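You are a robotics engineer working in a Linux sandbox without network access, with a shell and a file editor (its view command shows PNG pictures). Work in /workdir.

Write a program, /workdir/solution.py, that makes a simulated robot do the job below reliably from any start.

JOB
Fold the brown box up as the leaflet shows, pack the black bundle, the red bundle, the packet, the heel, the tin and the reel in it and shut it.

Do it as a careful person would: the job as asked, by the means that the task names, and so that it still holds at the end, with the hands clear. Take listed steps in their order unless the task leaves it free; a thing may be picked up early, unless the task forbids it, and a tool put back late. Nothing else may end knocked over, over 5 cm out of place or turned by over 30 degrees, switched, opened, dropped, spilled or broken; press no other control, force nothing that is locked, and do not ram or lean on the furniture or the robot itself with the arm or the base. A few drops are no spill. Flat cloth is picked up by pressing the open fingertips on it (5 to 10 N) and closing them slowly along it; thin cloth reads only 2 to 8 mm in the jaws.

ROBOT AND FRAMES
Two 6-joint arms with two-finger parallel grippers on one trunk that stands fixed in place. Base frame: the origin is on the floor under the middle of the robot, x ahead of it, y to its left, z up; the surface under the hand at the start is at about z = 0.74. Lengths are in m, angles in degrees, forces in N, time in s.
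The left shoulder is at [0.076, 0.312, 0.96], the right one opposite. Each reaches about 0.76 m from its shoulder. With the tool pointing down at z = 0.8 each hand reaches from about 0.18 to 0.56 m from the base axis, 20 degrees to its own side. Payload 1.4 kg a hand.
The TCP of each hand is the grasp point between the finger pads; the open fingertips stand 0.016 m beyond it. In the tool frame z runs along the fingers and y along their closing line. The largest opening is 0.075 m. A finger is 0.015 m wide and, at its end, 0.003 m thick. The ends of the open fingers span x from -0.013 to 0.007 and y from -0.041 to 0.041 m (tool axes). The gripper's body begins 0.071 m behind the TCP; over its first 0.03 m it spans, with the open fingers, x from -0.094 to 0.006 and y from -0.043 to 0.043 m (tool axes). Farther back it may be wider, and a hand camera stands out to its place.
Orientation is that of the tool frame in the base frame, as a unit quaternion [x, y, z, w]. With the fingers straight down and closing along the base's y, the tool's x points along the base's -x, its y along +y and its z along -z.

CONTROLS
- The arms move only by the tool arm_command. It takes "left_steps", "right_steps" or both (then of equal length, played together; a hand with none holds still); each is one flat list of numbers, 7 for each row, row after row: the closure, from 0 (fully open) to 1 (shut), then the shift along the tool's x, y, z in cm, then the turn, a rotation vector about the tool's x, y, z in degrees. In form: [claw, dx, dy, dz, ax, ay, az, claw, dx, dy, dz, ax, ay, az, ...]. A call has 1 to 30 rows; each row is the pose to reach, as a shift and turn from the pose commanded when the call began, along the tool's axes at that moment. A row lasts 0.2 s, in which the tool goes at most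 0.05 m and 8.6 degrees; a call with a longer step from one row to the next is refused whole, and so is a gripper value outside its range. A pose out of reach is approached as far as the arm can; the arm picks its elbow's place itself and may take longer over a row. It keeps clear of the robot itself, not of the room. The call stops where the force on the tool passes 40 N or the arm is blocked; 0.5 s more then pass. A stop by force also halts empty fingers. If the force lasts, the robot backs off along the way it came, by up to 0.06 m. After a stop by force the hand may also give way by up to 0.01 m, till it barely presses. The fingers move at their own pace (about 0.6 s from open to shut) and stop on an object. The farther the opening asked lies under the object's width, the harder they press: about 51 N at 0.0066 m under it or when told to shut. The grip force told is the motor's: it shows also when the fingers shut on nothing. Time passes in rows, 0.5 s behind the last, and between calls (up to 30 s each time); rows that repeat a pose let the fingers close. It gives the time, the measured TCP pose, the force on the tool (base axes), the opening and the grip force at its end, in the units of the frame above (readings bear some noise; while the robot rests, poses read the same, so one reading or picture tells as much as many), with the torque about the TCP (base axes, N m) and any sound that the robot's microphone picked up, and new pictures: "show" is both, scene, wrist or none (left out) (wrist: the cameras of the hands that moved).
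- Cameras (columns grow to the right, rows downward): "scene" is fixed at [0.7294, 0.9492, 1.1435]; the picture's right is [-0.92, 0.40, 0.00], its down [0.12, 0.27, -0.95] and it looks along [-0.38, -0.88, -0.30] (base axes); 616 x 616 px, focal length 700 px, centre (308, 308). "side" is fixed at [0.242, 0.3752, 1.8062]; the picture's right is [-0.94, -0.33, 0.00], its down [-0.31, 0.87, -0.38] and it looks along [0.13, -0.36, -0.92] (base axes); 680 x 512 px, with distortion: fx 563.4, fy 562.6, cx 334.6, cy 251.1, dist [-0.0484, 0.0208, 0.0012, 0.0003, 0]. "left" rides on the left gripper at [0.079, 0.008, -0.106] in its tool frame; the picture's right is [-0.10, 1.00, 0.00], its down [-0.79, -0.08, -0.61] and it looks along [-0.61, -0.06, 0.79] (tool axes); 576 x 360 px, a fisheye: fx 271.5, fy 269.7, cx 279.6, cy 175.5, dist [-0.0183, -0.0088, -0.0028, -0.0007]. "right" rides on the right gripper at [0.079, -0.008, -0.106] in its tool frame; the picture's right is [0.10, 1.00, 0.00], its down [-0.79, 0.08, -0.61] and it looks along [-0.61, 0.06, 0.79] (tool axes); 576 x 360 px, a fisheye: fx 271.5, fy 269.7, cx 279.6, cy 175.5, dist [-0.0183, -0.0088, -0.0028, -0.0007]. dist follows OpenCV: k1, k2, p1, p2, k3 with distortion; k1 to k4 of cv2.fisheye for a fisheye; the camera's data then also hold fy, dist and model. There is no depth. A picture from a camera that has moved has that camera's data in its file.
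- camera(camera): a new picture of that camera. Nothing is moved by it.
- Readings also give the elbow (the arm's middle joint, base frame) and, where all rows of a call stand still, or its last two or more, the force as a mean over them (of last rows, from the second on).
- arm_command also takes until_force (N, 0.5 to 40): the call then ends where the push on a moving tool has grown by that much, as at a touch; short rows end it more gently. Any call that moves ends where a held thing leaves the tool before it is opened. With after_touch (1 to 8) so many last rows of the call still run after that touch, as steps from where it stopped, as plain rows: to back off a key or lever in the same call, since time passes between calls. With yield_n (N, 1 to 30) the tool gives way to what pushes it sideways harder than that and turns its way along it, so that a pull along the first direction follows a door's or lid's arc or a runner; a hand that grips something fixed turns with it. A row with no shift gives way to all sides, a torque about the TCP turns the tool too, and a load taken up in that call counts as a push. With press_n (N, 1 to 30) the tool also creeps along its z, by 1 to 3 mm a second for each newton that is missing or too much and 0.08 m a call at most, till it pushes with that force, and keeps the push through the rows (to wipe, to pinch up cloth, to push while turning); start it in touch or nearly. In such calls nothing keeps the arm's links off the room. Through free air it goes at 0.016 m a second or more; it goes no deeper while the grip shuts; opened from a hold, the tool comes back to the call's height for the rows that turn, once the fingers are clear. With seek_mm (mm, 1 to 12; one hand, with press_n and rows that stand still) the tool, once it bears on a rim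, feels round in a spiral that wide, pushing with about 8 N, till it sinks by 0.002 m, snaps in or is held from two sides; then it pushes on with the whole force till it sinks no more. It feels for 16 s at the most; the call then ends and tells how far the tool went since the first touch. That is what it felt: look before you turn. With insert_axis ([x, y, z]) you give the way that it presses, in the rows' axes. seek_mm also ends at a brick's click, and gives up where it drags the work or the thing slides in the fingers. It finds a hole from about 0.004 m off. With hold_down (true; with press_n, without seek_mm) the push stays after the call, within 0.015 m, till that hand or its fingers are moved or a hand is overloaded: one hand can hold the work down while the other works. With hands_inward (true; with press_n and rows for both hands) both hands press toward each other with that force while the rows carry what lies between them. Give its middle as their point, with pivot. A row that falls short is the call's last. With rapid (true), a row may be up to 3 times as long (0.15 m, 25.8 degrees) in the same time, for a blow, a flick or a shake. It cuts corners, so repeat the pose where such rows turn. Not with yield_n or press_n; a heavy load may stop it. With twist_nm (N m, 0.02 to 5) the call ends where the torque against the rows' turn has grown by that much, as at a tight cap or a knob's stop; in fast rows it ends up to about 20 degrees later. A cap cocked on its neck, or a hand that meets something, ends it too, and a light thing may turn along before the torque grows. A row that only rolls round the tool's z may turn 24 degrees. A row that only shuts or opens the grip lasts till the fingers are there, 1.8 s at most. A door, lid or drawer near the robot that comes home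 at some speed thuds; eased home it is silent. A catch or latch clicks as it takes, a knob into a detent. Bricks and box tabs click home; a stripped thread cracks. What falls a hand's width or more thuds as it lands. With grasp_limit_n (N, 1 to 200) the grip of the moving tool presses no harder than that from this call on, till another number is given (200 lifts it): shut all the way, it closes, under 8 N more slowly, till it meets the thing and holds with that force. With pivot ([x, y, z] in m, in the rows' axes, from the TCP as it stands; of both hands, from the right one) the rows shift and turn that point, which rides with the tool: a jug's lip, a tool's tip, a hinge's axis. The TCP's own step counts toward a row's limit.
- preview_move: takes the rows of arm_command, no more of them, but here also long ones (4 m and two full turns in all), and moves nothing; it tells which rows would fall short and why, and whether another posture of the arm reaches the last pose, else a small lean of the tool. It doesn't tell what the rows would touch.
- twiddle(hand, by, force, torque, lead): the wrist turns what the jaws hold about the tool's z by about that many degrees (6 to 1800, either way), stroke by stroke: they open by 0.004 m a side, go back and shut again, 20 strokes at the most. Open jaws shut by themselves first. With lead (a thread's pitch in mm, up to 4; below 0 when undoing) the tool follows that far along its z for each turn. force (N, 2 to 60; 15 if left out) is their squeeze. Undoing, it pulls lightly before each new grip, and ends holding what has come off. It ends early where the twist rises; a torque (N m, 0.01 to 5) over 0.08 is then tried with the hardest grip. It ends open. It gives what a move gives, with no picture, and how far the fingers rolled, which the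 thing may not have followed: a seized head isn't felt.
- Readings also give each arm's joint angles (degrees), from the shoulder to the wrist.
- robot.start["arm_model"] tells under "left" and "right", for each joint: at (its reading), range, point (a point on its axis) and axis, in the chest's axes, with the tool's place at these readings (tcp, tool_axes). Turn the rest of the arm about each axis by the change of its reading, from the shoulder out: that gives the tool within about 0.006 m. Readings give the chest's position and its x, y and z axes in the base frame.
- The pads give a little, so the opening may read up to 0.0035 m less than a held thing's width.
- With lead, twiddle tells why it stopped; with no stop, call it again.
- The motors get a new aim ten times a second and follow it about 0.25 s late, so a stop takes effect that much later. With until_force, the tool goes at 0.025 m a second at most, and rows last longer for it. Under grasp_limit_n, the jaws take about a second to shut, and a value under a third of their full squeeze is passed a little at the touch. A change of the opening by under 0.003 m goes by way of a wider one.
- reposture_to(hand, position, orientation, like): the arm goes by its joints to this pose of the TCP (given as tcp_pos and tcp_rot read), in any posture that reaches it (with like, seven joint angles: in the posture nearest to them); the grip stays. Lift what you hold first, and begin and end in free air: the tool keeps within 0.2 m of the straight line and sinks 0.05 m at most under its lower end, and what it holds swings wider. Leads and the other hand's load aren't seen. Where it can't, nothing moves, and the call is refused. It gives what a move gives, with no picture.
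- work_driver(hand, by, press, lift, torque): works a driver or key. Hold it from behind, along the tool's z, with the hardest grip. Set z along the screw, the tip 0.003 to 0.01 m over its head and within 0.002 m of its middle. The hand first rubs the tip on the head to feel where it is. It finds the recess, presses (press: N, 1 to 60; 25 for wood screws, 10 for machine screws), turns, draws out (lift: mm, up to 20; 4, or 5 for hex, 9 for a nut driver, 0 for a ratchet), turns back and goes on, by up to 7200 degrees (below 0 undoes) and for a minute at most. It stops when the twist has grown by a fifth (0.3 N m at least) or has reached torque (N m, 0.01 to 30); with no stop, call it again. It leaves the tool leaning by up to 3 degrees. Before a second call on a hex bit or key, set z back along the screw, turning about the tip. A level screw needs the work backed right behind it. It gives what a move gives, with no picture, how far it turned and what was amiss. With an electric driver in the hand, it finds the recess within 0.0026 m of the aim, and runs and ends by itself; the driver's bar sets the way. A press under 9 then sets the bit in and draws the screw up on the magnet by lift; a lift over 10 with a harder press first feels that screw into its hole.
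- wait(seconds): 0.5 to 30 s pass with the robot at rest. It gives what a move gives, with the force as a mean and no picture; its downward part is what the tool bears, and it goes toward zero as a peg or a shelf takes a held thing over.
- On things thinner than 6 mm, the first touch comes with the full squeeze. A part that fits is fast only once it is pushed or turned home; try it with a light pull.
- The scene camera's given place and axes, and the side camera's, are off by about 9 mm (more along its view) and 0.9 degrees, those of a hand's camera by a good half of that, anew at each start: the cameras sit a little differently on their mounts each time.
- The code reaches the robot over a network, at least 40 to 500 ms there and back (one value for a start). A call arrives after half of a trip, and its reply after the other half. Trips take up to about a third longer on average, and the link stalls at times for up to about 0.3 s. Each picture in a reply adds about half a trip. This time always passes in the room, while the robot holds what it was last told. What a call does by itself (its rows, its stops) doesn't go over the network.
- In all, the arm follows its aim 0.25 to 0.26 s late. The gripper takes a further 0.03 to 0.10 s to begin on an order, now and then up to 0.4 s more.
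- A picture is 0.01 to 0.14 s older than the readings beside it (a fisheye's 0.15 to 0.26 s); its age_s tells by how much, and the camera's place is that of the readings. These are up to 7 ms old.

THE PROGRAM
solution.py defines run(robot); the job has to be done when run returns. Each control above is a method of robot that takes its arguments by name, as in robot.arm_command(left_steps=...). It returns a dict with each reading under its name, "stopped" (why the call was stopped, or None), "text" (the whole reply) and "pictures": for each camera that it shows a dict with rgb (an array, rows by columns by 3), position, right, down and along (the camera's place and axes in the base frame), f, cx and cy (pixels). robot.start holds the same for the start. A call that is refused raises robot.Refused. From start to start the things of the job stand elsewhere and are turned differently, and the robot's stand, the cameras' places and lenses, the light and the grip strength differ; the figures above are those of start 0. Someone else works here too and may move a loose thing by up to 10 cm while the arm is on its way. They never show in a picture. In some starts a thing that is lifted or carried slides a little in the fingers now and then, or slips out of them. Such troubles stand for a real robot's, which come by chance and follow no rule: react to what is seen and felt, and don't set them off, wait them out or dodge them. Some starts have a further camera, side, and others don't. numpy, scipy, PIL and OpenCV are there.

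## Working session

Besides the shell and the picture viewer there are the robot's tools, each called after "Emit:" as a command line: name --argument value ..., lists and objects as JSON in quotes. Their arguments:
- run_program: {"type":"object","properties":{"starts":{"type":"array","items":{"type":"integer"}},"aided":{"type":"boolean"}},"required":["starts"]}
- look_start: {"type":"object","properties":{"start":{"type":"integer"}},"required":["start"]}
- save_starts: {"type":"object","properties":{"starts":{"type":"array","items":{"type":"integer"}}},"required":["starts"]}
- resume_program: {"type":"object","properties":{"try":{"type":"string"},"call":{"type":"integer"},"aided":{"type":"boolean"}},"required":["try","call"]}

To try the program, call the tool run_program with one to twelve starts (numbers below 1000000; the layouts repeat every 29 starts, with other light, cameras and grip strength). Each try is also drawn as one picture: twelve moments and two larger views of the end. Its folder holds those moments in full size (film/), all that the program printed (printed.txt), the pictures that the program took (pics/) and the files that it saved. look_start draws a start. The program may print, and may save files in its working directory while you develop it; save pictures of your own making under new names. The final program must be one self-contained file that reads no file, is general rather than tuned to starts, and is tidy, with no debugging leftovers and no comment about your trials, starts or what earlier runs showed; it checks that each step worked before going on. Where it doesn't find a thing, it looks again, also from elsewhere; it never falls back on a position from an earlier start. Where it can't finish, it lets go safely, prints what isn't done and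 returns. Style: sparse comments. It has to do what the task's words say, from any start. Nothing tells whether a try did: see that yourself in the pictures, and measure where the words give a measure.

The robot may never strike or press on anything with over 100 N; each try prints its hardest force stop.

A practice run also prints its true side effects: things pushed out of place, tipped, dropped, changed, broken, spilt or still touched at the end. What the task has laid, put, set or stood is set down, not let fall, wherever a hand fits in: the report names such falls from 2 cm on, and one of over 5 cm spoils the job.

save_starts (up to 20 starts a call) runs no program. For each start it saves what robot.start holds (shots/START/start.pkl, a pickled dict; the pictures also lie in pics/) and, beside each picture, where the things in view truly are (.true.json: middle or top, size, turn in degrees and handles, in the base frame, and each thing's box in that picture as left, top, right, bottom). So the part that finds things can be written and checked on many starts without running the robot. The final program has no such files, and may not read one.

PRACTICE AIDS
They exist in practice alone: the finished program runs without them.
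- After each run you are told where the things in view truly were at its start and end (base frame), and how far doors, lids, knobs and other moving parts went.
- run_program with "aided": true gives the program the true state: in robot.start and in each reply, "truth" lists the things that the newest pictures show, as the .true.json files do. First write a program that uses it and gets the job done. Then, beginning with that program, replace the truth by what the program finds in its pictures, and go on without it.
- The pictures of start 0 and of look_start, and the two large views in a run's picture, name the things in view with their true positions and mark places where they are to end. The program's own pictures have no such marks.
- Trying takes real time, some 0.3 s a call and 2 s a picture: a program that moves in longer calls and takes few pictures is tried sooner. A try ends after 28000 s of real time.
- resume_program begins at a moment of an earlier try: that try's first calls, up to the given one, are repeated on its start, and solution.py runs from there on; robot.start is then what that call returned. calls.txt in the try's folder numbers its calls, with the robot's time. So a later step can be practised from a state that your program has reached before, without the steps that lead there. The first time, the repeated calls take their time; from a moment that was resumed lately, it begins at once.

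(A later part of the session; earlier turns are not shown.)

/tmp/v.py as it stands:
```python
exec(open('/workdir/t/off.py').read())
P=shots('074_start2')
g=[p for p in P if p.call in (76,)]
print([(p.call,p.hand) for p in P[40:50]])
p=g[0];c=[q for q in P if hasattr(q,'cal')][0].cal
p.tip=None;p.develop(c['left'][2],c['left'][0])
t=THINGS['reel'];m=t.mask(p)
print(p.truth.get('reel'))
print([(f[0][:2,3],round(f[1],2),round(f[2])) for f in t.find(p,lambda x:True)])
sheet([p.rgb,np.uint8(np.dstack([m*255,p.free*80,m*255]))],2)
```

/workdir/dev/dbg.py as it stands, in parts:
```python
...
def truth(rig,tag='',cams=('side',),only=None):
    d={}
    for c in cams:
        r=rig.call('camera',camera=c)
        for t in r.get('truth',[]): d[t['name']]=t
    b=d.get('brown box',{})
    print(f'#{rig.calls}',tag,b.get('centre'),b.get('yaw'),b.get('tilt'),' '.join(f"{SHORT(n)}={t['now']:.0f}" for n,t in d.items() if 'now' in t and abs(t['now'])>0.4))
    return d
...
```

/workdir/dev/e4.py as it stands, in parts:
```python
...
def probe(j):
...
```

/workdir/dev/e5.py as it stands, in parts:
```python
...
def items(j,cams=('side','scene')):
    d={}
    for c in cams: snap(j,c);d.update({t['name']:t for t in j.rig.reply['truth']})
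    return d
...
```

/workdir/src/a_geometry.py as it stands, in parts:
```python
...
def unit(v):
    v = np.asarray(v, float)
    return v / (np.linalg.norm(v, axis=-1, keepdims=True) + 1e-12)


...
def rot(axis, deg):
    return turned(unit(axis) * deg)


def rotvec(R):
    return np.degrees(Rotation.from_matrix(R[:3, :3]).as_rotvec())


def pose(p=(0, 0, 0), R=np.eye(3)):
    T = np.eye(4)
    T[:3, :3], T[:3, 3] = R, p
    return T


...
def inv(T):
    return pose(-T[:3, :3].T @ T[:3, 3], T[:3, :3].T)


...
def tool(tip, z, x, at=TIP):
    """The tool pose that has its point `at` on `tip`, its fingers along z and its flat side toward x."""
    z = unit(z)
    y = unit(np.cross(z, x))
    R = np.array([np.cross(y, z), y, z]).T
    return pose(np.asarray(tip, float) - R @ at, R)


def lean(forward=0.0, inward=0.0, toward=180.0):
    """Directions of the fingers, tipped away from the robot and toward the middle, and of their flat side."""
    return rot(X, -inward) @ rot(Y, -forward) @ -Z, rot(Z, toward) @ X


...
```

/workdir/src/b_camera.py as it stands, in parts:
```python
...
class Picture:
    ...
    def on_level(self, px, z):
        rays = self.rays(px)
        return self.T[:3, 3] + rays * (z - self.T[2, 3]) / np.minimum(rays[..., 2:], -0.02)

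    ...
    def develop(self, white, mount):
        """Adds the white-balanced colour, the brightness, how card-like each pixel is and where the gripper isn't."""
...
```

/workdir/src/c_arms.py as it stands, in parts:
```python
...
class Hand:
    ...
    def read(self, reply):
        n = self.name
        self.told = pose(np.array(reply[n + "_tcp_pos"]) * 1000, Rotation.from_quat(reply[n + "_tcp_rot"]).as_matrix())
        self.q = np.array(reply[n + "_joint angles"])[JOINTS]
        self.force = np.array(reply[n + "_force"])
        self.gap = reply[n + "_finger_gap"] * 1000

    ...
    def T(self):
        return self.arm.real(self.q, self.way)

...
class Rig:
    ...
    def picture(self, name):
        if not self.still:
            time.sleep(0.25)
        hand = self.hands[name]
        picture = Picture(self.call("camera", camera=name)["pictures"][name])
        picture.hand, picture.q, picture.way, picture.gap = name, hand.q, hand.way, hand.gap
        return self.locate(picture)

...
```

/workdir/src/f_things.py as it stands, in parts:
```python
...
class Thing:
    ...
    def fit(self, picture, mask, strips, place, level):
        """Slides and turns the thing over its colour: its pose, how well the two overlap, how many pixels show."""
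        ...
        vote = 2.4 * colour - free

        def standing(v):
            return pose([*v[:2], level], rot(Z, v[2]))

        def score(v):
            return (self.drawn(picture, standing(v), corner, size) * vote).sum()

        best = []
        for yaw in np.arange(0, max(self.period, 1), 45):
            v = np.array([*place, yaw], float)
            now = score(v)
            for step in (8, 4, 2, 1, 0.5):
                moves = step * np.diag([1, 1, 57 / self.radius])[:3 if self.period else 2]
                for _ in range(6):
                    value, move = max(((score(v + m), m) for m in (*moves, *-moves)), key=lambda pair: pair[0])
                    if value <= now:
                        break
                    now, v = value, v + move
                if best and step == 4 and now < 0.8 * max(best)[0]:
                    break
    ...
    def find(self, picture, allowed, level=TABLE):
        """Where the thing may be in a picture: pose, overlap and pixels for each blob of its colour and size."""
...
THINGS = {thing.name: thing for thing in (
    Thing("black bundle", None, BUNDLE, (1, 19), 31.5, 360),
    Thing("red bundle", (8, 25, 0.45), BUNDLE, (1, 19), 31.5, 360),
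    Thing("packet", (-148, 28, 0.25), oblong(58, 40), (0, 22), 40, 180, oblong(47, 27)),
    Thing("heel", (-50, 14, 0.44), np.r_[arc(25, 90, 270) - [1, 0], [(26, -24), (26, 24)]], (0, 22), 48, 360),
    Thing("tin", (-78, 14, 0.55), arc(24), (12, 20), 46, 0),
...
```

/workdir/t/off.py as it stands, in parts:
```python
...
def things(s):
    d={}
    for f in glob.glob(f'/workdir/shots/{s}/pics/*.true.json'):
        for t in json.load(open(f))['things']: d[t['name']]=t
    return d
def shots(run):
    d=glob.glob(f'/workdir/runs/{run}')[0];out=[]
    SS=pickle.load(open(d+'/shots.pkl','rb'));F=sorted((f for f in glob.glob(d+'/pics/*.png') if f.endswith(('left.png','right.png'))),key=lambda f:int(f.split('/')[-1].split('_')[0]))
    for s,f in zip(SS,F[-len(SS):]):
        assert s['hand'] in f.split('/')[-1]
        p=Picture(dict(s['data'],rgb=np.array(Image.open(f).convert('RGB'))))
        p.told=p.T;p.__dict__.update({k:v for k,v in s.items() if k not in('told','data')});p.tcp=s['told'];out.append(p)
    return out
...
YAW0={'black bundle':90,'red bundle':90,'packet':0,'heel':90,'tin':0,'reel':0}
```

View /tmp/a.png

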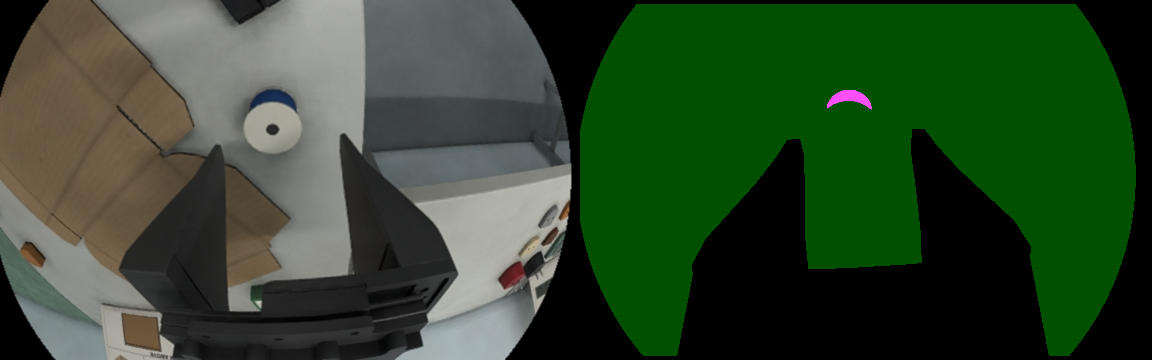

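```bash
cd /workdir && cat >> /tmp/v.py <<'E'
c0=np.array([288-16,100.])
pp=p.on_level(c0,761);print(pp)
z=m*0
for d in (0,10,20):
    r=t.fit(p,m,z,pp[:2]+[d,0],740);print(r[0][:2,3],r[1:])
for lv in (730,735,745,750):
    r=t.fit(p,m,z,pp[:2]+[10,0],lv);print(lv,r[0][:2,3],r[1:])
print(p.on_level(np.array([272.,128]),770))
E
python3 /tmp/v.py | tail -9
```

```text
[428.5 292.3 761. ]
[388.5 292.3] (np.float32(0.0), np.float32(0.0))
[443.  290.8] (np.float32(0.7887847), np.float32(554.3819))
[443.  290.8] (np.float32(0.7887848), np.float32(554.3819))
730 [446.5 289.8] (np.float32(0.8473537), np.float32(491.641))
735 [445.  290.3] (np.float32(0.8213512), np.float32(528.63684))
745 [441.  290.8] (np.float32(0.74325913), np.float32(587.8797))
750 [439.5 291.8] (np.float32(0.6990664), np.float32(625.8953))
[443.2 290.7 770. ]
```

```bash
cd /workdir && cat > /tmp/v.py <<'E'
exec(open('/workdir/t/off.py').read())
for s in range(29):
    d=things(s)
    o=[f"{n[:6]}({t['centre'][0]*1000:.0f},{t['centre'][1]*1000:.0f}) y{t['yaw']+YAW0[n]:.0f}" for n,t in d.items() if n in THINGS and t['centre'][0]<.3]
    if o: print(s,*o)
E
python3 /tmp/v.py; grep -E "STOP|OFF" runs/074_start7/printed.txt runs/074_start0/printed.txt | cut -c1-330 | head -5; grep -n "preview" -A12 dev/e4.py dev/job.py dev/e5.py 2>/dev/null | head -40
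```

```text
0 red bu(257,-262) y-6
1 reel(226,195) y-160
4 red bu(274,-235) y175 tin(277,-151) y81
6 black (293,175) y90 red bu(227,-310) y-44
7 red bu(295,-308) y-67 reel(206,162) y-60
8 reel(290,241) y-53
9 tin(271,-297) y-88
10 black (257,290) y111
13 black (276,274) y-66
15 reel(270,283) y126
16 red bu(253,-228) y92
17 black (266,263) y131 red bu(258,-293) y79
19 black (255,158) y214 red bu(264,-337) y233
20 black (246,162) y204 red bu(286,-375) y191
21 black (225,202) y263
22 black (272,169) y75 red bu(296,-266) y5
23 black (298,128) y163 heel(277,-389) y-79
24 black (276,288) y56
25 black (230,190) y102 tin(236,-285) y-116
28 black (287,164) y15 reel(255,233) y-164
runs/074_start7/printed.txt:   STOP 75 ['left'] left hand out of reach, approached as far as the arm can: row 12 (row 12: the arm would meet the robot's body; short by 0.009 m and 0.0 degrees)
runs/074_start7/printed.txt:   STOP 90 ['left'] left hand out of reach, approached as far as the arm can: row 12 (row 12: the arm would meet the robot's body; short by 0.012 m and 0.0 degrees)
runs/074_start7/printed.txt:   STOP 105 ['left'] left hand out of reach, approached as far as the arm can: row 12 (row 12: the arm would meet the robot's body; short by 0.007 m and 0.0 degrees)
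runs/074_start7/printed.txt:   STOP 120 ['left'] left hand out of reach, approached as far as the arm can: row 12 (row 12: the arm would meet the robot's body; short by 0.014 m and 0.0 degrees)
runs/074_start7/printed.txt:   STOP 135 ['left'] left hand out of reach, approached as far as the arm can: row 12 (row 12: the arm would meet the robot's body; short by 0.012 m and 0.0 degrees)
dev/e4.py:57:            r=j.rig.robot.preview_move(left_steps=[float(v) for v in rows]);out.append(((fw,inw,hd,y,z),r['text']))
dev/e4.py-58-    pickle.dump(out,open('probe.pkl','wb'))
dev/e4.py-59-def run(robot):
dev/e4.py-60-    j=restore(robot,'030*/b');j.rig.reply=robot.start;j.sense('',('side','scene','left','right'))
dev/e4.py-61-    ears(j);front(j);lid(j);j.save('h')
dev/e4.py-62-    try: shut(j)
dev/e4.py-63-    finally:
dev/e4.py-64-        j.park('right');j.park('left');probe(j)
```

```bash
cd /workdir && sed -n 45,58p dev/e4.py; cat mk.sh last.sh; python3 - <<'E'
import pickle,glob
P=pickle.load(open(glob.glob('/workdir/runs/067*/probe.pkl')[0],'rb'))
print(P[3][0],P[3][1][:900])
E
```

```text
def run(robot):
    j=restore(robot,'030*/b');j.rig.reply=robot.start;j.sense('',('side','scene','left','right'))
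    ears(j);front(j);lid(j);j.save('h');shut(j)
def probe(j):
    import re
    H=j.hands['left'];out=[]
    for fw,inw,hd in [(f,i,h) for f in (0,20,40) for i in (0,25,45) for h in (90,180)]:
        for y,z in ((30,775),(30,830),(200,790)):
            A,B=(tool([x,y,z],lean(fw,inw),rot(Z,hd)@X) for x in (400,150))
            rows=[]
            for M in (pose(Z*60)@A,A,B):
                D=inv(H.sent)@M;rows+=[1,*D[:3,3]/10,*rotvec(D[:3,:3])]
            r=j.rig.robot.preview_move(left_steps=[float(v) for v in rows]);out.append(((fw,inw,hd,y,z),r['text']))
    pickle.dump(out,open('probe.pkl','wb'))
#!/bin/bash
cd /workdir; cat src/*.py t/dbg.py "$@" > solution.py; python3 -c "import ast;ast.parse(open('/workdir/solution.py').read())"
#!/bin/bash
cd /workdir; date; d=$(ls -d runs/* | tail -1); echo $d; sed 's/np.float64//g; s/\(\.[0-9]\)[0-9]\{6,\}/\1/g' $d/printed.txt | grep -v '^ *[~^]*$' | grep -v '^  File\|^    [a-z~]' | sed "s/${2:-zzzz}//g" | head -${1:-90} | cut -c1-200
(0, 0, 180, 30, 775) left hand would fall short: row 3 (row 3: the arm would meet the robot's body; short by 0.019 m and 0.0 degrees; no clear posture reaches the last pose from here)
```

```bash
cd /workdir && cat > t/x3.py <<'E'
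def run(robot):
    import re
    rig=Rig(robot);H=rig.hands['left']
    for fw in (0,-15):
      for z in (742,795):
        for y in (160,290):
            o=[]
            for hd in (75,90,120,150,180,210,240,270):
                A,B=(tool([x,y,z],lean(fw)[0],rot(Z,hd)@X) for x in (340,150))
                rows=[]
                for M in (pose(Z*90)@A,A,B):
                    D=inv(H.sent)@M;rows+=[.2,*D[:3,3]/10,*rotvec(D)]
                t=robot.preview_move(left_steps=[float(v) for v in rows])['text']
                m=re.search(r'row (\d): (.*?); short by ([\d.]+) m',t)
                o.append(f"{hd}:"+('ok' if not m else f"{150+float(m[3])*1000:.0f}{'' if 'body' in m[2] else '*'}{'' if m[1]=='3' else 'r'+m[1]}"))
            print(fw,z,y,*o)
E
./mk.sh t/x3.py
```

```text
(no output)
```

Emit:
run_program --starts '[7]' --aided true

```text
start 7: the program ran to its end; ended at 5 s after 64 calls; force stops 0; side effects: none; picture: runs/075_start7/film.png
truly, at the start (base frame, m): brown box middle [0.41, -0.048, 0.741], turned -116.0 degrees; black bundle middle [0.661, 0.072, 0.75], turned -74.0 degrees; brown box inside top [0.412, -0.049, 0.743], turned -116.0 degrees; red bundle middle [0.295, -0.308, 0.75], turned -157.0 degrees; packet middle [0.394, 0.188, 0.751], turned -21.0 degrees; heel middle [0.389, -0.306, 0.751], turned -108.0 degrees; tin middle [0.665, -0.325, 0.75], turned 37.0 degrees; reel middle [0.206, 0.162, 0.755], turned -60.0 degrees; brown box inner wall middle [0.267, 0.02, 0.741], turned to -0.0 degrees (shut 90.0, open 0.0); brown box right side middle [0.353, -0.167, 0.741], turned to 0.0 degrees (shut 90.0, open 0.0); brown box wall top middle [0.291, 0.008, 0.741], turned to -0.0 degrees (shut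 90.0, open 0.0); brown box front wall middle [0.316, -0.004, 0.741], turned to -0.0 degrees (shut 90.0, open 0.0); brown box right back ear middle [0.447, -0.211, 0.741], turned to 0.0 degrees (shut 90.0, open 0.0); brown box right front ear middle [0.259, -0.121, 0.741], turned to -0.0 degrees (shut 90.0, open 0.0); brown box left front ear middle [0.372, 0.115, 0.741], turned to -0.0 degrees (shut 90.0, open 0.0); brown box left side middle [0.467, 0.07, 0.741], turned to 0.0 degrees (shut 90.0, open 0.0)
truly, at the end (base frame, m): brown box middle [0.41, -0.048, 0.741], turned -116.0 degrees; black bundle middle [0.661, 0.072, 0.75], turned -74.0 degrees; brown box inside top [0.412, -0.049, 0.743], turned -116.0 degrees; red bundle middle [0.295, -0.308, 0.75], turned -157.0 degrees; packet middle [0.394, 0.188, 0.751], turned -21.0 degrees; heel middle [0.389, -0.306, 0.751], turned -108.0 degrees; tin middle [0.665, -0.325, 0.75], turned 37.0 degrees; reel middle [0.206, 0.162, 0.755], turned -60.0 degrees; brown box inner wall middle [0.267, 0.02, 0.741], turned to -0.0 degrees (shut 90.0, open 0.0); brown box right side middle [0.353, -0.167, 0.741], turned to 0.0 degrees (shut 90.0, open 0.0); brown box wall top middle [0.291, 0.008, 0.741], turned to -0.0 degrees (shut 90.0, open 0.0); brown box front wall middle [0.316, -0.004, 0.741], turned to -0.0 degrees (shut 90.0, open 0.0); brown box right back ear middle [0.447, -0.211, 0.741], turned to 0.0 degrees (shut 90.0, open 0.0); brown box right front ear middle [0.259, -0.121, 0.741], turned to -0.0 degrees (shut 90.0, open 0.0); brown box left front ear middle [0.372, 0.115, 0.741], turned to -0.0 degrees (shut 90.0, open 0.0); brown box left side middle [0.467, 0.07, 0.741], turned to 0.0 degrees (shut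 90.0, open 0.0)
truly, parts that move: brown box inner wall turns from 90 (shut) to 0 (open) degrees: -0 at the start, -0 to -0 on the way, -0 at the end; brown box right side turns from 90 (shut) to 0 (open) degrees: 0 at the start, 0 to 0 on the way, 0 at the end; brown box wall top turns from 90 (shut) to 0 (open) degrees: -0 at the start, -0 to -0 on the way, -0 at the end; brown box front wall turns from 90 (shut) to 0 (open) degrees: -0 at the start, -0 to -0 on the way, -0 at the end; brown box right back ear turns from 90 (shut) to 0 (open) degrees: 0 at the start, 0 to 0 on the way, 0 at the end; brown box right front ear turns from 90 (shut) to 0 (open) degrees: -0 at the start, -0 to -0 on the way, -0 at the end; brown box left front ear turns from 90 (shut) to 0 (open) degrees: -0 at the start, -0 to -0 on the way, -0 at the end; brown box left side turns from 90 (shut) to 0 (open) degrees: 0 at the start, 0 to 0 on the way, 0 at the end
0 742 160 75:251 90:230 120:220 150:199 180:168 210:197 240:220 270:230*
0 742 290 75:251 90:230 120:220 150:199 180:201 210:198 240:220 270:230
0 795 160 75:243 90:225 120:217 150:197 180:168 210:197 240:218 270:230*
0 795 290 75:243 90:225 120:218 150:196 180:220 210:196 240:218 270:225
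-15 742 160 75:230 90:210 120:199 150:181 180:ok 210:181 240:199 270:208
-15 742 290 75:230 90:210 120:199 150:181 180:160 210:181 240:199 270:208
-15 795 160 75:217 90:205 120:199 150:188 180:168 210:187 240:199 270:205
-15 795 290 75:217 90:205 120:199 150:187 180:186 210:187 240:199 270:205
```

```bash
cd /workdir && python3 - <<'E'
import re
p='src/f_things.py';s=open(p).read()
s=s.replace("""            v = np.array([*place, yaw], float)
            now = score(v)
""","""            v = max((np.array([*place + ahead * view, yaw]) for ahead in (0, 12)), key=score)
            now = score(v)
""").replace("""        best = []
        for yaw""","""        best, view = [], unit(picture.T[:2, 3] - place)
        for yaw""")
open(p,'w').write(s)
E
cat > /tmp/v.py <<'E'
exec(open('/workdir/t/off.py').read())
for run in ('074_start2','074_start23'):
  P=shots(run);c=[q for q in P if hasattr(q,'cal')][0].cal;t=THINGS['reel']
  for p in P[40:]:
    if p.hand=='left' and 50<p.gap<70:
        p.develop(c['left'][2],c['left'][0]);T=p.T
        print(p.call,p.truth['reel']['centre'],[(f[0][:2,3],round(float(f[1]),2),round(f[2])) for f in t.find(p,lambda x:True)],(p.T[:2,3]).round())
        break
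E
python3 /tmp/v.py; grep -E "slide_blank|look prepare|look slide" runs/074_start11/printed.txt | cut -c1-150
```

```text
76 [0.445, 0.285, 0.755] [] [368. 303.]
76 [0.472, 0.095, 0.755] [] [414. 151.]
#98 look prepare lr n179 s0.99 box err [0, 0, 0] 0 
#102 look slide_blank lr n90 s0.95 box err [0, -1, 0] -0 
#105 slide_blank  g0.2/0.1 (392,-19) y-1 t0 
#116 look prepare lr n182 s1.00 box err [0, -1, 0] 1 
#129 look prepare lr n182 s1.00 box err [0, -1, 0] 0 
#133 look slide_blank lr n90 s0.94 box err [-1, -3, 0] 1 
#136 slide_blank  g0.0/0.0 (380,-21) y-1 t0 
#147 look prepare lr n184 s1.00 box err [-4, -1, 0] 0 
#160 look prepare lr n183 s1.00 box err [-1, -1, 0] -0 
#164 look slide_blank lr n90 s0.94 box err [-1, -2, 0] 0 
#167 slide_blank  g0.0/0.0 (375,-21) y-1 t0 
#178 look prepare lr n183 s1.00 box err [-2, -2, 0] -0 
#191 look prepare lr n184 s1.00 box err [0, -1, 0] -0 
#195 look slide_blank lr n90 s0.94 box err [-1, -2, 0] 0 
#198 slide_blank  g0.0/0.3 (374,-22) y-1 t0 
#209 look prepare lr n181 s1.00 box err [-2, -1, 0] -0 
```

```bash
cd /workdir && sed -i 's/best, view = \[\], unit(picture.T\[:2, 3\] - place)/best, view = [], unit(place - picture.T[:2, 3])/; s/for ahead in (0, 12))/for ahead in (0, 8, 16))/' src/f_things.py && python3 /tmp/v.py; cat t/d1.py | head -30; cat t/dry.py | head -40
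```

```text
76 [0.445, 0.285, 0.755] [(array([442.9, 290.6]), 0.78, 558)] [368. 303.]
76 [0.472, 0.095, 0.755] [(array([474.4, 106. ]), 0.62, 475)] [414. 151.]
exec(open('/workdir/t/off.py').read());exec(open('/workdir/t/dry.py').read())
hx,hy=map(float,sys.argv[1:3])
LOW={}
_s=Rig.send
XS,YS=np.arange(-180,361,20),np.arange(-340,341,20);MAP=np.full((len(XS),len(YS)),99.)
def _s2(self,rows,*a):
    for n in LOG:
        for q,gap in LOG[n]:
            P=np.concatenate(list(cloud(n,self.hands[n].arm.fk(q),gap,q)[0].values()))-[hx,hy,740];P=P[P[:,2]<60]
            i=np.clip(np.round((P[:,0]+180)/20).astype(int),0,len(XS)-1);k=np.clip(np.round((P[:,1]+340)/20).astype(int),0,len(YS)-1);np.minimum.at(MAP,(i,k),P[:,2])
    _s(self,rows,*a)
Rig.send=_s2
Worker.look=lambda s,*a,**k:None;Folder.check_grip=lambda *a:None
j=Folder(_R());j.box=j.home=on_table(hx,hy);j.rig.clicks=2
_at=Worker.attempt
def fake(s,h,*a,**k):
    r=_at(s,h,*a,**k)
    if a[0].gap==39: s.hands[h].gap=42
    return r
Worker.attempt=fake
j.park()
for f,a in [(j.side_up,('left',)),(j.side_up,('right',)),(j.ears_in,('right',)),(j.ears_in,('left',)),(j.front_up,()),(j.wing_in,('right',)),(j.wing_in,('left',)),(j.flap_in,())]:
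    try: f(*a)
    except Failed as e: print('FAILED',f.__name__,e)
    j.park()
if len(sys.argv)>3:
    print('     '+''.join('%4d'%y for y in YS[::-1] if abs(y)>=140))
    for x,r in zip(XS,MAP):
        if r.min()<60: print('%4d '%x+''.join(('%4d'%v if v<60 else '   .') for y,v in zip(YS[::-1],r[::-1]) if abs(y)>=140))
# exec after off.py: kinematic dry run; prints clearances per move
import inspect
class _R:
    class Refused(Exception): pass
    start=ST
_rows=Hand.rows;LOG={};VERB=[1]
def _rows2(self,step):
    out=_rows(self,step);LOG.setdefault(self.name,[]).extend((self.arm.ik(T,self.aim)[0],75*(1-c)) for T,c in out[::-3][::-1]);return out
Hand.rows=_rows2
def _send(self,rows,*a):
    for n in rows[0]:
        H=self.hands[n];H.sent=rows[-1][n][0];H.q=H.aim;H.gap=max(2,75*(1-H.claw))
    if not LOG: return
    best={}
    def low(k,v): best[k]=min(best.get(k,1e9),v)
    for i in range(max(len(v) for v in LOG.values())):
        cl={}
        for n,H in self.hands.items():
            q,gap=LOG[n][min(i,len(LOG[n])-1)] if n in LOG else (H.q,H.gap)
            C,_,room=cloud(n,H.arm.fk(q),gap,q);cl[n]=np.concatenate(list(C.values()))
            if n in LOG:
                m=np.minimum(q-H.arm.low,H.arm.high-q);low(f'{n[0]}room',m.min()+15)
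                for k,P in C.items():
                    low(f'{n[0]}{k}-PLATE',np.linalg.norm(np.maximum(np.abs(P-[40,0,830])-[120,420,30],0),axis=1).min()-15)
                    if k not in('tip','finger') or VERB[0]>2: low(f'{n[0]}{k}-table',P[:,2].min()-740-15)
        low('apart',cKDTree(cl['left']).query(cl['right'])[0].min()-15)
    f=[x.function for x in inspect.stack()[2:7] if x.function not in('go','move','attempt','<module>','<listcomp>')]
    bad=' '.join(f'{k}={v+15 if "room" not in k else v-15:.0f}' for k,v in best.items() if v<25+(VERB[0]>2)*20)
    if bad or VERB[0]>1: print('  ','<'.join(f),list(LOG),bad,*([self.hands[n].q.round() for n in LOG] if VERB[0]>1 else []))
    LOG.clear()
Rig.send=_send
Rig.call=lambda s,*a,**k:None
Rig.picture=lambda s,*a,**k:None
finish=lambda:None
Hand.flex=lambda s,q:np.zeros(6);STICK*=0;SAG*=0
```

```bash
cd /workdir && cat dev/e5.py
```

```text
def peek(j,cams=('scene',)):
    B=j.box;A=dict(j.angles);j.sense('',cams);j.box=B;j.true=j.angles;j.angles=A
    for h,H in j.hands.items():
        if H.T[2,3]>900 and abs(H.T[1,3])>250: continue
        print('     ',h,'off',H.tip-apply(H.goal,TIP),rotvec(H.T[:3,:3]@H.goal[:3,:3].T),'F',H.force,'push',H.push)
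def ears(j):
    j.hold('left',112,30,15,lean(15,22))
    for w in ('front','back'): j.ear_in('right',w)
    j.let_up('left',60);j.park('left');j.hold('right',112,30,15,lean(15,22));j.sense('',('side','left'))
    for w in ('front','back'): j.ear_in('left',w)
    j.let_up('right',60);j.park('left');j.sense('',('side','scene','left','right'));j.save('c')
def front(j):
    g=j.grip=j.take_wall('right',26,8)
    j.raise_front('left',g);j.pin_wall('right');j.sense('pinned',('side',))
    j.roll_front('left');j.sense('',('side','scene','left'));j.save('e')
def lid(j):
    j.take_front('left');j.let_go('right');j.park('right');j.sense('',('side',))
    j.back_up('right');j.fold_wing('right',62);j.park('right');j.shift_box('left',355,0);j.let_go('left',40);j.park('left');j.sense('',('side','scene'))
    j.take_front('right');j.shift_box('right',350,12);j.sense('',('side','scene'))
    j.take_edge('left',j.wing_pose,170);j.fold_wing('left',45);j.park('left')
    j.fold_flap('left');j.park('left');j.sense('',('side','scene'))
SLOT={'packet':('left',-25,76,180,90),'reel':('left',40,77,90,None),'black bundle':('left',0,34,180,0),'heel':('right',-28,78,90,0),'tin':('right',34,78,90,None),'red bundle':('right',0,22,180,0)}
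def items(j,cams=('side','scene')):
    d={}
    for c in cams: snap(j,c);d.update({t['name']:t for t in j.rig.reply['truth']})
    return d
def pack_one(j,n):
    h,x,y,head,turn=SLOT[n];H=j.hands[h];foot=H.arm.points[0];P0=np.array([0,0,14.5])
    t=items(j,('side','scene',h))[n];c=np.array(t['centre'])*1000;w,_,hh=np.array(t['size'])*1000;R=np.hypot(*(c-foot)[:2])
    if R>475:
        u=unit((c-foot)*[1,1,0]);tilt=np.interp(R,[470,550,610,670,700],[5,22,36,50,56]);z=rot(np.cross(u,Z),tilt)@-Z
        def P(p,z=z): return tool(p,z,np.cross(Z,u)*SIDE[h]*-1)
        top=c*[1,1,0]+Z*(740+hh)+u*5;end=top-u*(R-440)
        j.travel(h,P(top+Z*20),0,height=130);j.go(h,Step(P(top),pace=5),Step(P(top-Z),push=-4*Z,rows=2));print('  drag',H.tip-top,H.force);j.go(h,Step(P(end-Z),push=-4*Z,pace=12));j.let_up(h,40)
        t=items(j,(h,'side'))[n];print(n,c,'->',t['centre'],t['yaw'],t['tilt']);return False
    az=np.degrees(np.arctan2(*(c-foot)[1::-1]))+180
    def G(z):
        a=az if turn is None else t['yaw']+90+turn
        a=az+(a-az+90)%180-90
        return tool([t['centre'][0]*1000,t['centre'][1]*1000,740+z],-Z,rot(Z,a)@X,P0)
    j.travel(h,G(45),min(75,w+24),height=130);t=items(j,(h,))[n]
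    j.go(h,Step(G(45),pace=15),Step(G(2),pace=8),Step(G(0),push=-2*Z,rows=2));z0=H.tip[2]-740
    j.go(h,Step(G(z0+4),rows=2),Step(None,0,rows=6),squeeze=35);zt=H.tip[2]-740-z0
    g=H.gap;S=lambda z:j.at(h,[x,y,z],-Z,rot(Z,head)@X,P0);print(n,'z0',z0,'zt',zt,'gap',g)
    if g<20 or not j.attempt(h,Step(G(60),pace=10)) or H.gap<20: j.go(h,Step(None,70,rows=3));j.let_up(h,60);return False
    j.travel(h,S(zt+25),height=115,pace=10);snap(j,h);j.go(h,Step(S(zt+3),pace=4),Step(S(zt+2),push=-1.5*Z,rows=2))
    print(n,'gap',g,H.gap,j.where(h,P0),H.force)
    j.attempt(h,Step(H.T,rows=1),Step(None,g+10,rows=3),squeeze=200);j.let_up(h,75)
    t=items(j,(h,)).get(n);print('   ->',t and (apply(inv(j.box),np.array(t['centre'])*1000),t['yaw'],t['tilt']));return True
def pack(j):
    for names in (('packet','black bundle','reel'),('red bundle','tin','heel')):
        for n in names:
            for k in range(4):
                try:
                    if pack_one(j,n): break
                except Stopped: j.let_up(SLOT[n][0],40)
        j.park(SLOT[n][0])
LOAD={'left':0.,'right':0.}
def follow(j,rows=2,gain=0.7,**legs):
    try: j.rig.move(**{h:[Step(T,0,push=d*LOAD[h]+extra,pace=8,rows=rows)] for h,(T,d,most,extra) in legs.items()})
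    except Stopped: pass
    out=[]
    for h,(T,d,most,extra) in legs.items():
        H=j.hands[h];short=(apply(T,TIP)-H.tip)@d;out.append(f'{h[0]} load {LOAD[h]:.1f} short {short:.1f} at {j.where(h)}')
        LOAD[h]=np.clip(LOAD[h]+gain*short/H.give(d),0,most)
    print('    ',' | '.join(out))
def on_lid(j,back,lid,most=6,drag=0.,away=0.,lever=45):
    t=back+lid;grip=postures((48,-18,52,180),(90,-10,45,180),(115,-6,44,170),(150,-8,32,110),(180,-5,25,100))
    spot=128.3+np.interp(t,[40,100,130],[87,65,lever]),np.interp(t,[40,100,130],[80,55,45])
    T,n=j.against('left','lid',{'back':back,'lid':lid},spot,*grip(t),away)
    return T,n,most,np.cross(n,j.box[:3,1])*drag
def front_at(j,x,z,most=6,y=-40,fw=28):
    return j.at('right',[x,y,z],lean(fw,15),Y),j.box[:3,0],most,0*Z
def on_flap(j,lid,flap,most,away=0.):
    T,n=j.against('right','flap',{'back':90,'lid':lid,'flap':min(flap,105)},(306,-35),lean(30,15),Y,away)
    return pose(j.box[:3,0]*max(0,flap-105)*0.5)@T,n,most,0*Z
def look(j,c=('scene','side')):
    B=j.box;A=dict(j.angles);j.sense('',c);j.true=j.angles;j.now=j.box;j.box=B;j.angles=A
def shut(j,first=True):
    if not first: j.take_front('right')
    j.shift_box("right",402,28);j.let_go('right',40);j.sense('',('side','scene'))
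    j.travel('right',front_at(j,-92,35)[0],0,height=110)
    b,l=j.angles['back'],j.angles['lid'];T=on_lid(j,b,l,away=12)[0]
    j.travel('left',T@pose(-75*Z),0,height=150);j.go('left',Step(T,pace=12));j.note('behind')
    LOAD.update(left=0.5,right=0.)
    keys=np.array([(b,l,0),(60,l+5,0),(90,max(l+10,33),0),(93,50,0.5),(94,62,1)])
    for k0,k1 in zip(keys[:-1],keys[1:]):
        for k in np.linspace(k0,k1,5)[1:]: follow(j,left=on_lid(j,k[0],k[1],6,k[2]),right=front_at(j,-84,35))
        print(k1);look(j)
    j.sense('',('scene','side'));print('box moved',apply(inv(j.box),j.now[:3,3]))
    LOAD['right']=0
    follow(j,left=on_lid(j,90,62,6,1),right=front_at(j,-102,45));follow(j,left=on_lid(j,90,62,6,1),right=front_at(j,-104,98));look(j)
    j.sense('',('scene','side'));snap(j,'left','right')
    l0=j.angles['lid'];follow(j,left=on_lid(j,90,63,6,1),right=on_flap(j,l0,70,5,8));l,f=l0,72;B0=j.box
    for k in range(30):
        r=on_flap(j,l,f,7);j.box=B0
        follow(j,left=on_lid(j,90,l+2,10,1+0.8*LOAD['right']),right=r);print(l,f);j.sense('',('scene','side'))
        if apart(B0,j.box)[0]>30: break
        A=j.angles;th=180-A['back']-A['lid']
        if A['flap']>104+max(0,th-20)*0.3: l+=2.5
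        else: f=min(f+np.clip(110-A['flap'],4,14),150)
        if th<12 or l>80: break
    snap(j,'left','right');LOAD['right']=0
    follow(j,left=on_lid(j,90,82,10,1.5),right=front_at(j,-95,80));look(j)
    for l in (86,90): follow(j,left=on_lid(j,90,l,10,1.5));look(j)
    j.go('right',Step(front_at(j,-90,105,fw=15)[0],pace=10),Step(front_at(j,-50,100,y=58,fw=8)[0],pace=10))
    for z in (70,55,48,44,42,42):
        follow(j,right=(front_at(j,-50,z,y=58,fw=8)[0],-Z,18,0*Z));look(j)
    j.let_go("left",0,50);j.park('left');j.sense('L off',('scene','side'))
    j.let_up('right',60);j.sense('end',('scene','side','right'));j.park('right');
    for k in range(3): j.rig.call('wait',seconds=20);j.sense('end',('scene','side'))
def run(robot):
    j=restore(robot,'030*/b');j.rig.reply=robot.start;j.sense('',('side','scene','left','right'))
    ears(j);front(j);lid(j);j.save('h')
    j.shift_box('right',350,0);j.let_go('right',40);j.park('right');j.sense('',('scene','side','left','right'))
    try: pack(j)
    except Failed as e: print(e);j.park('left');j.park('right')
    j.sense('',('scene','side','left','right'));shut(j,False)
```

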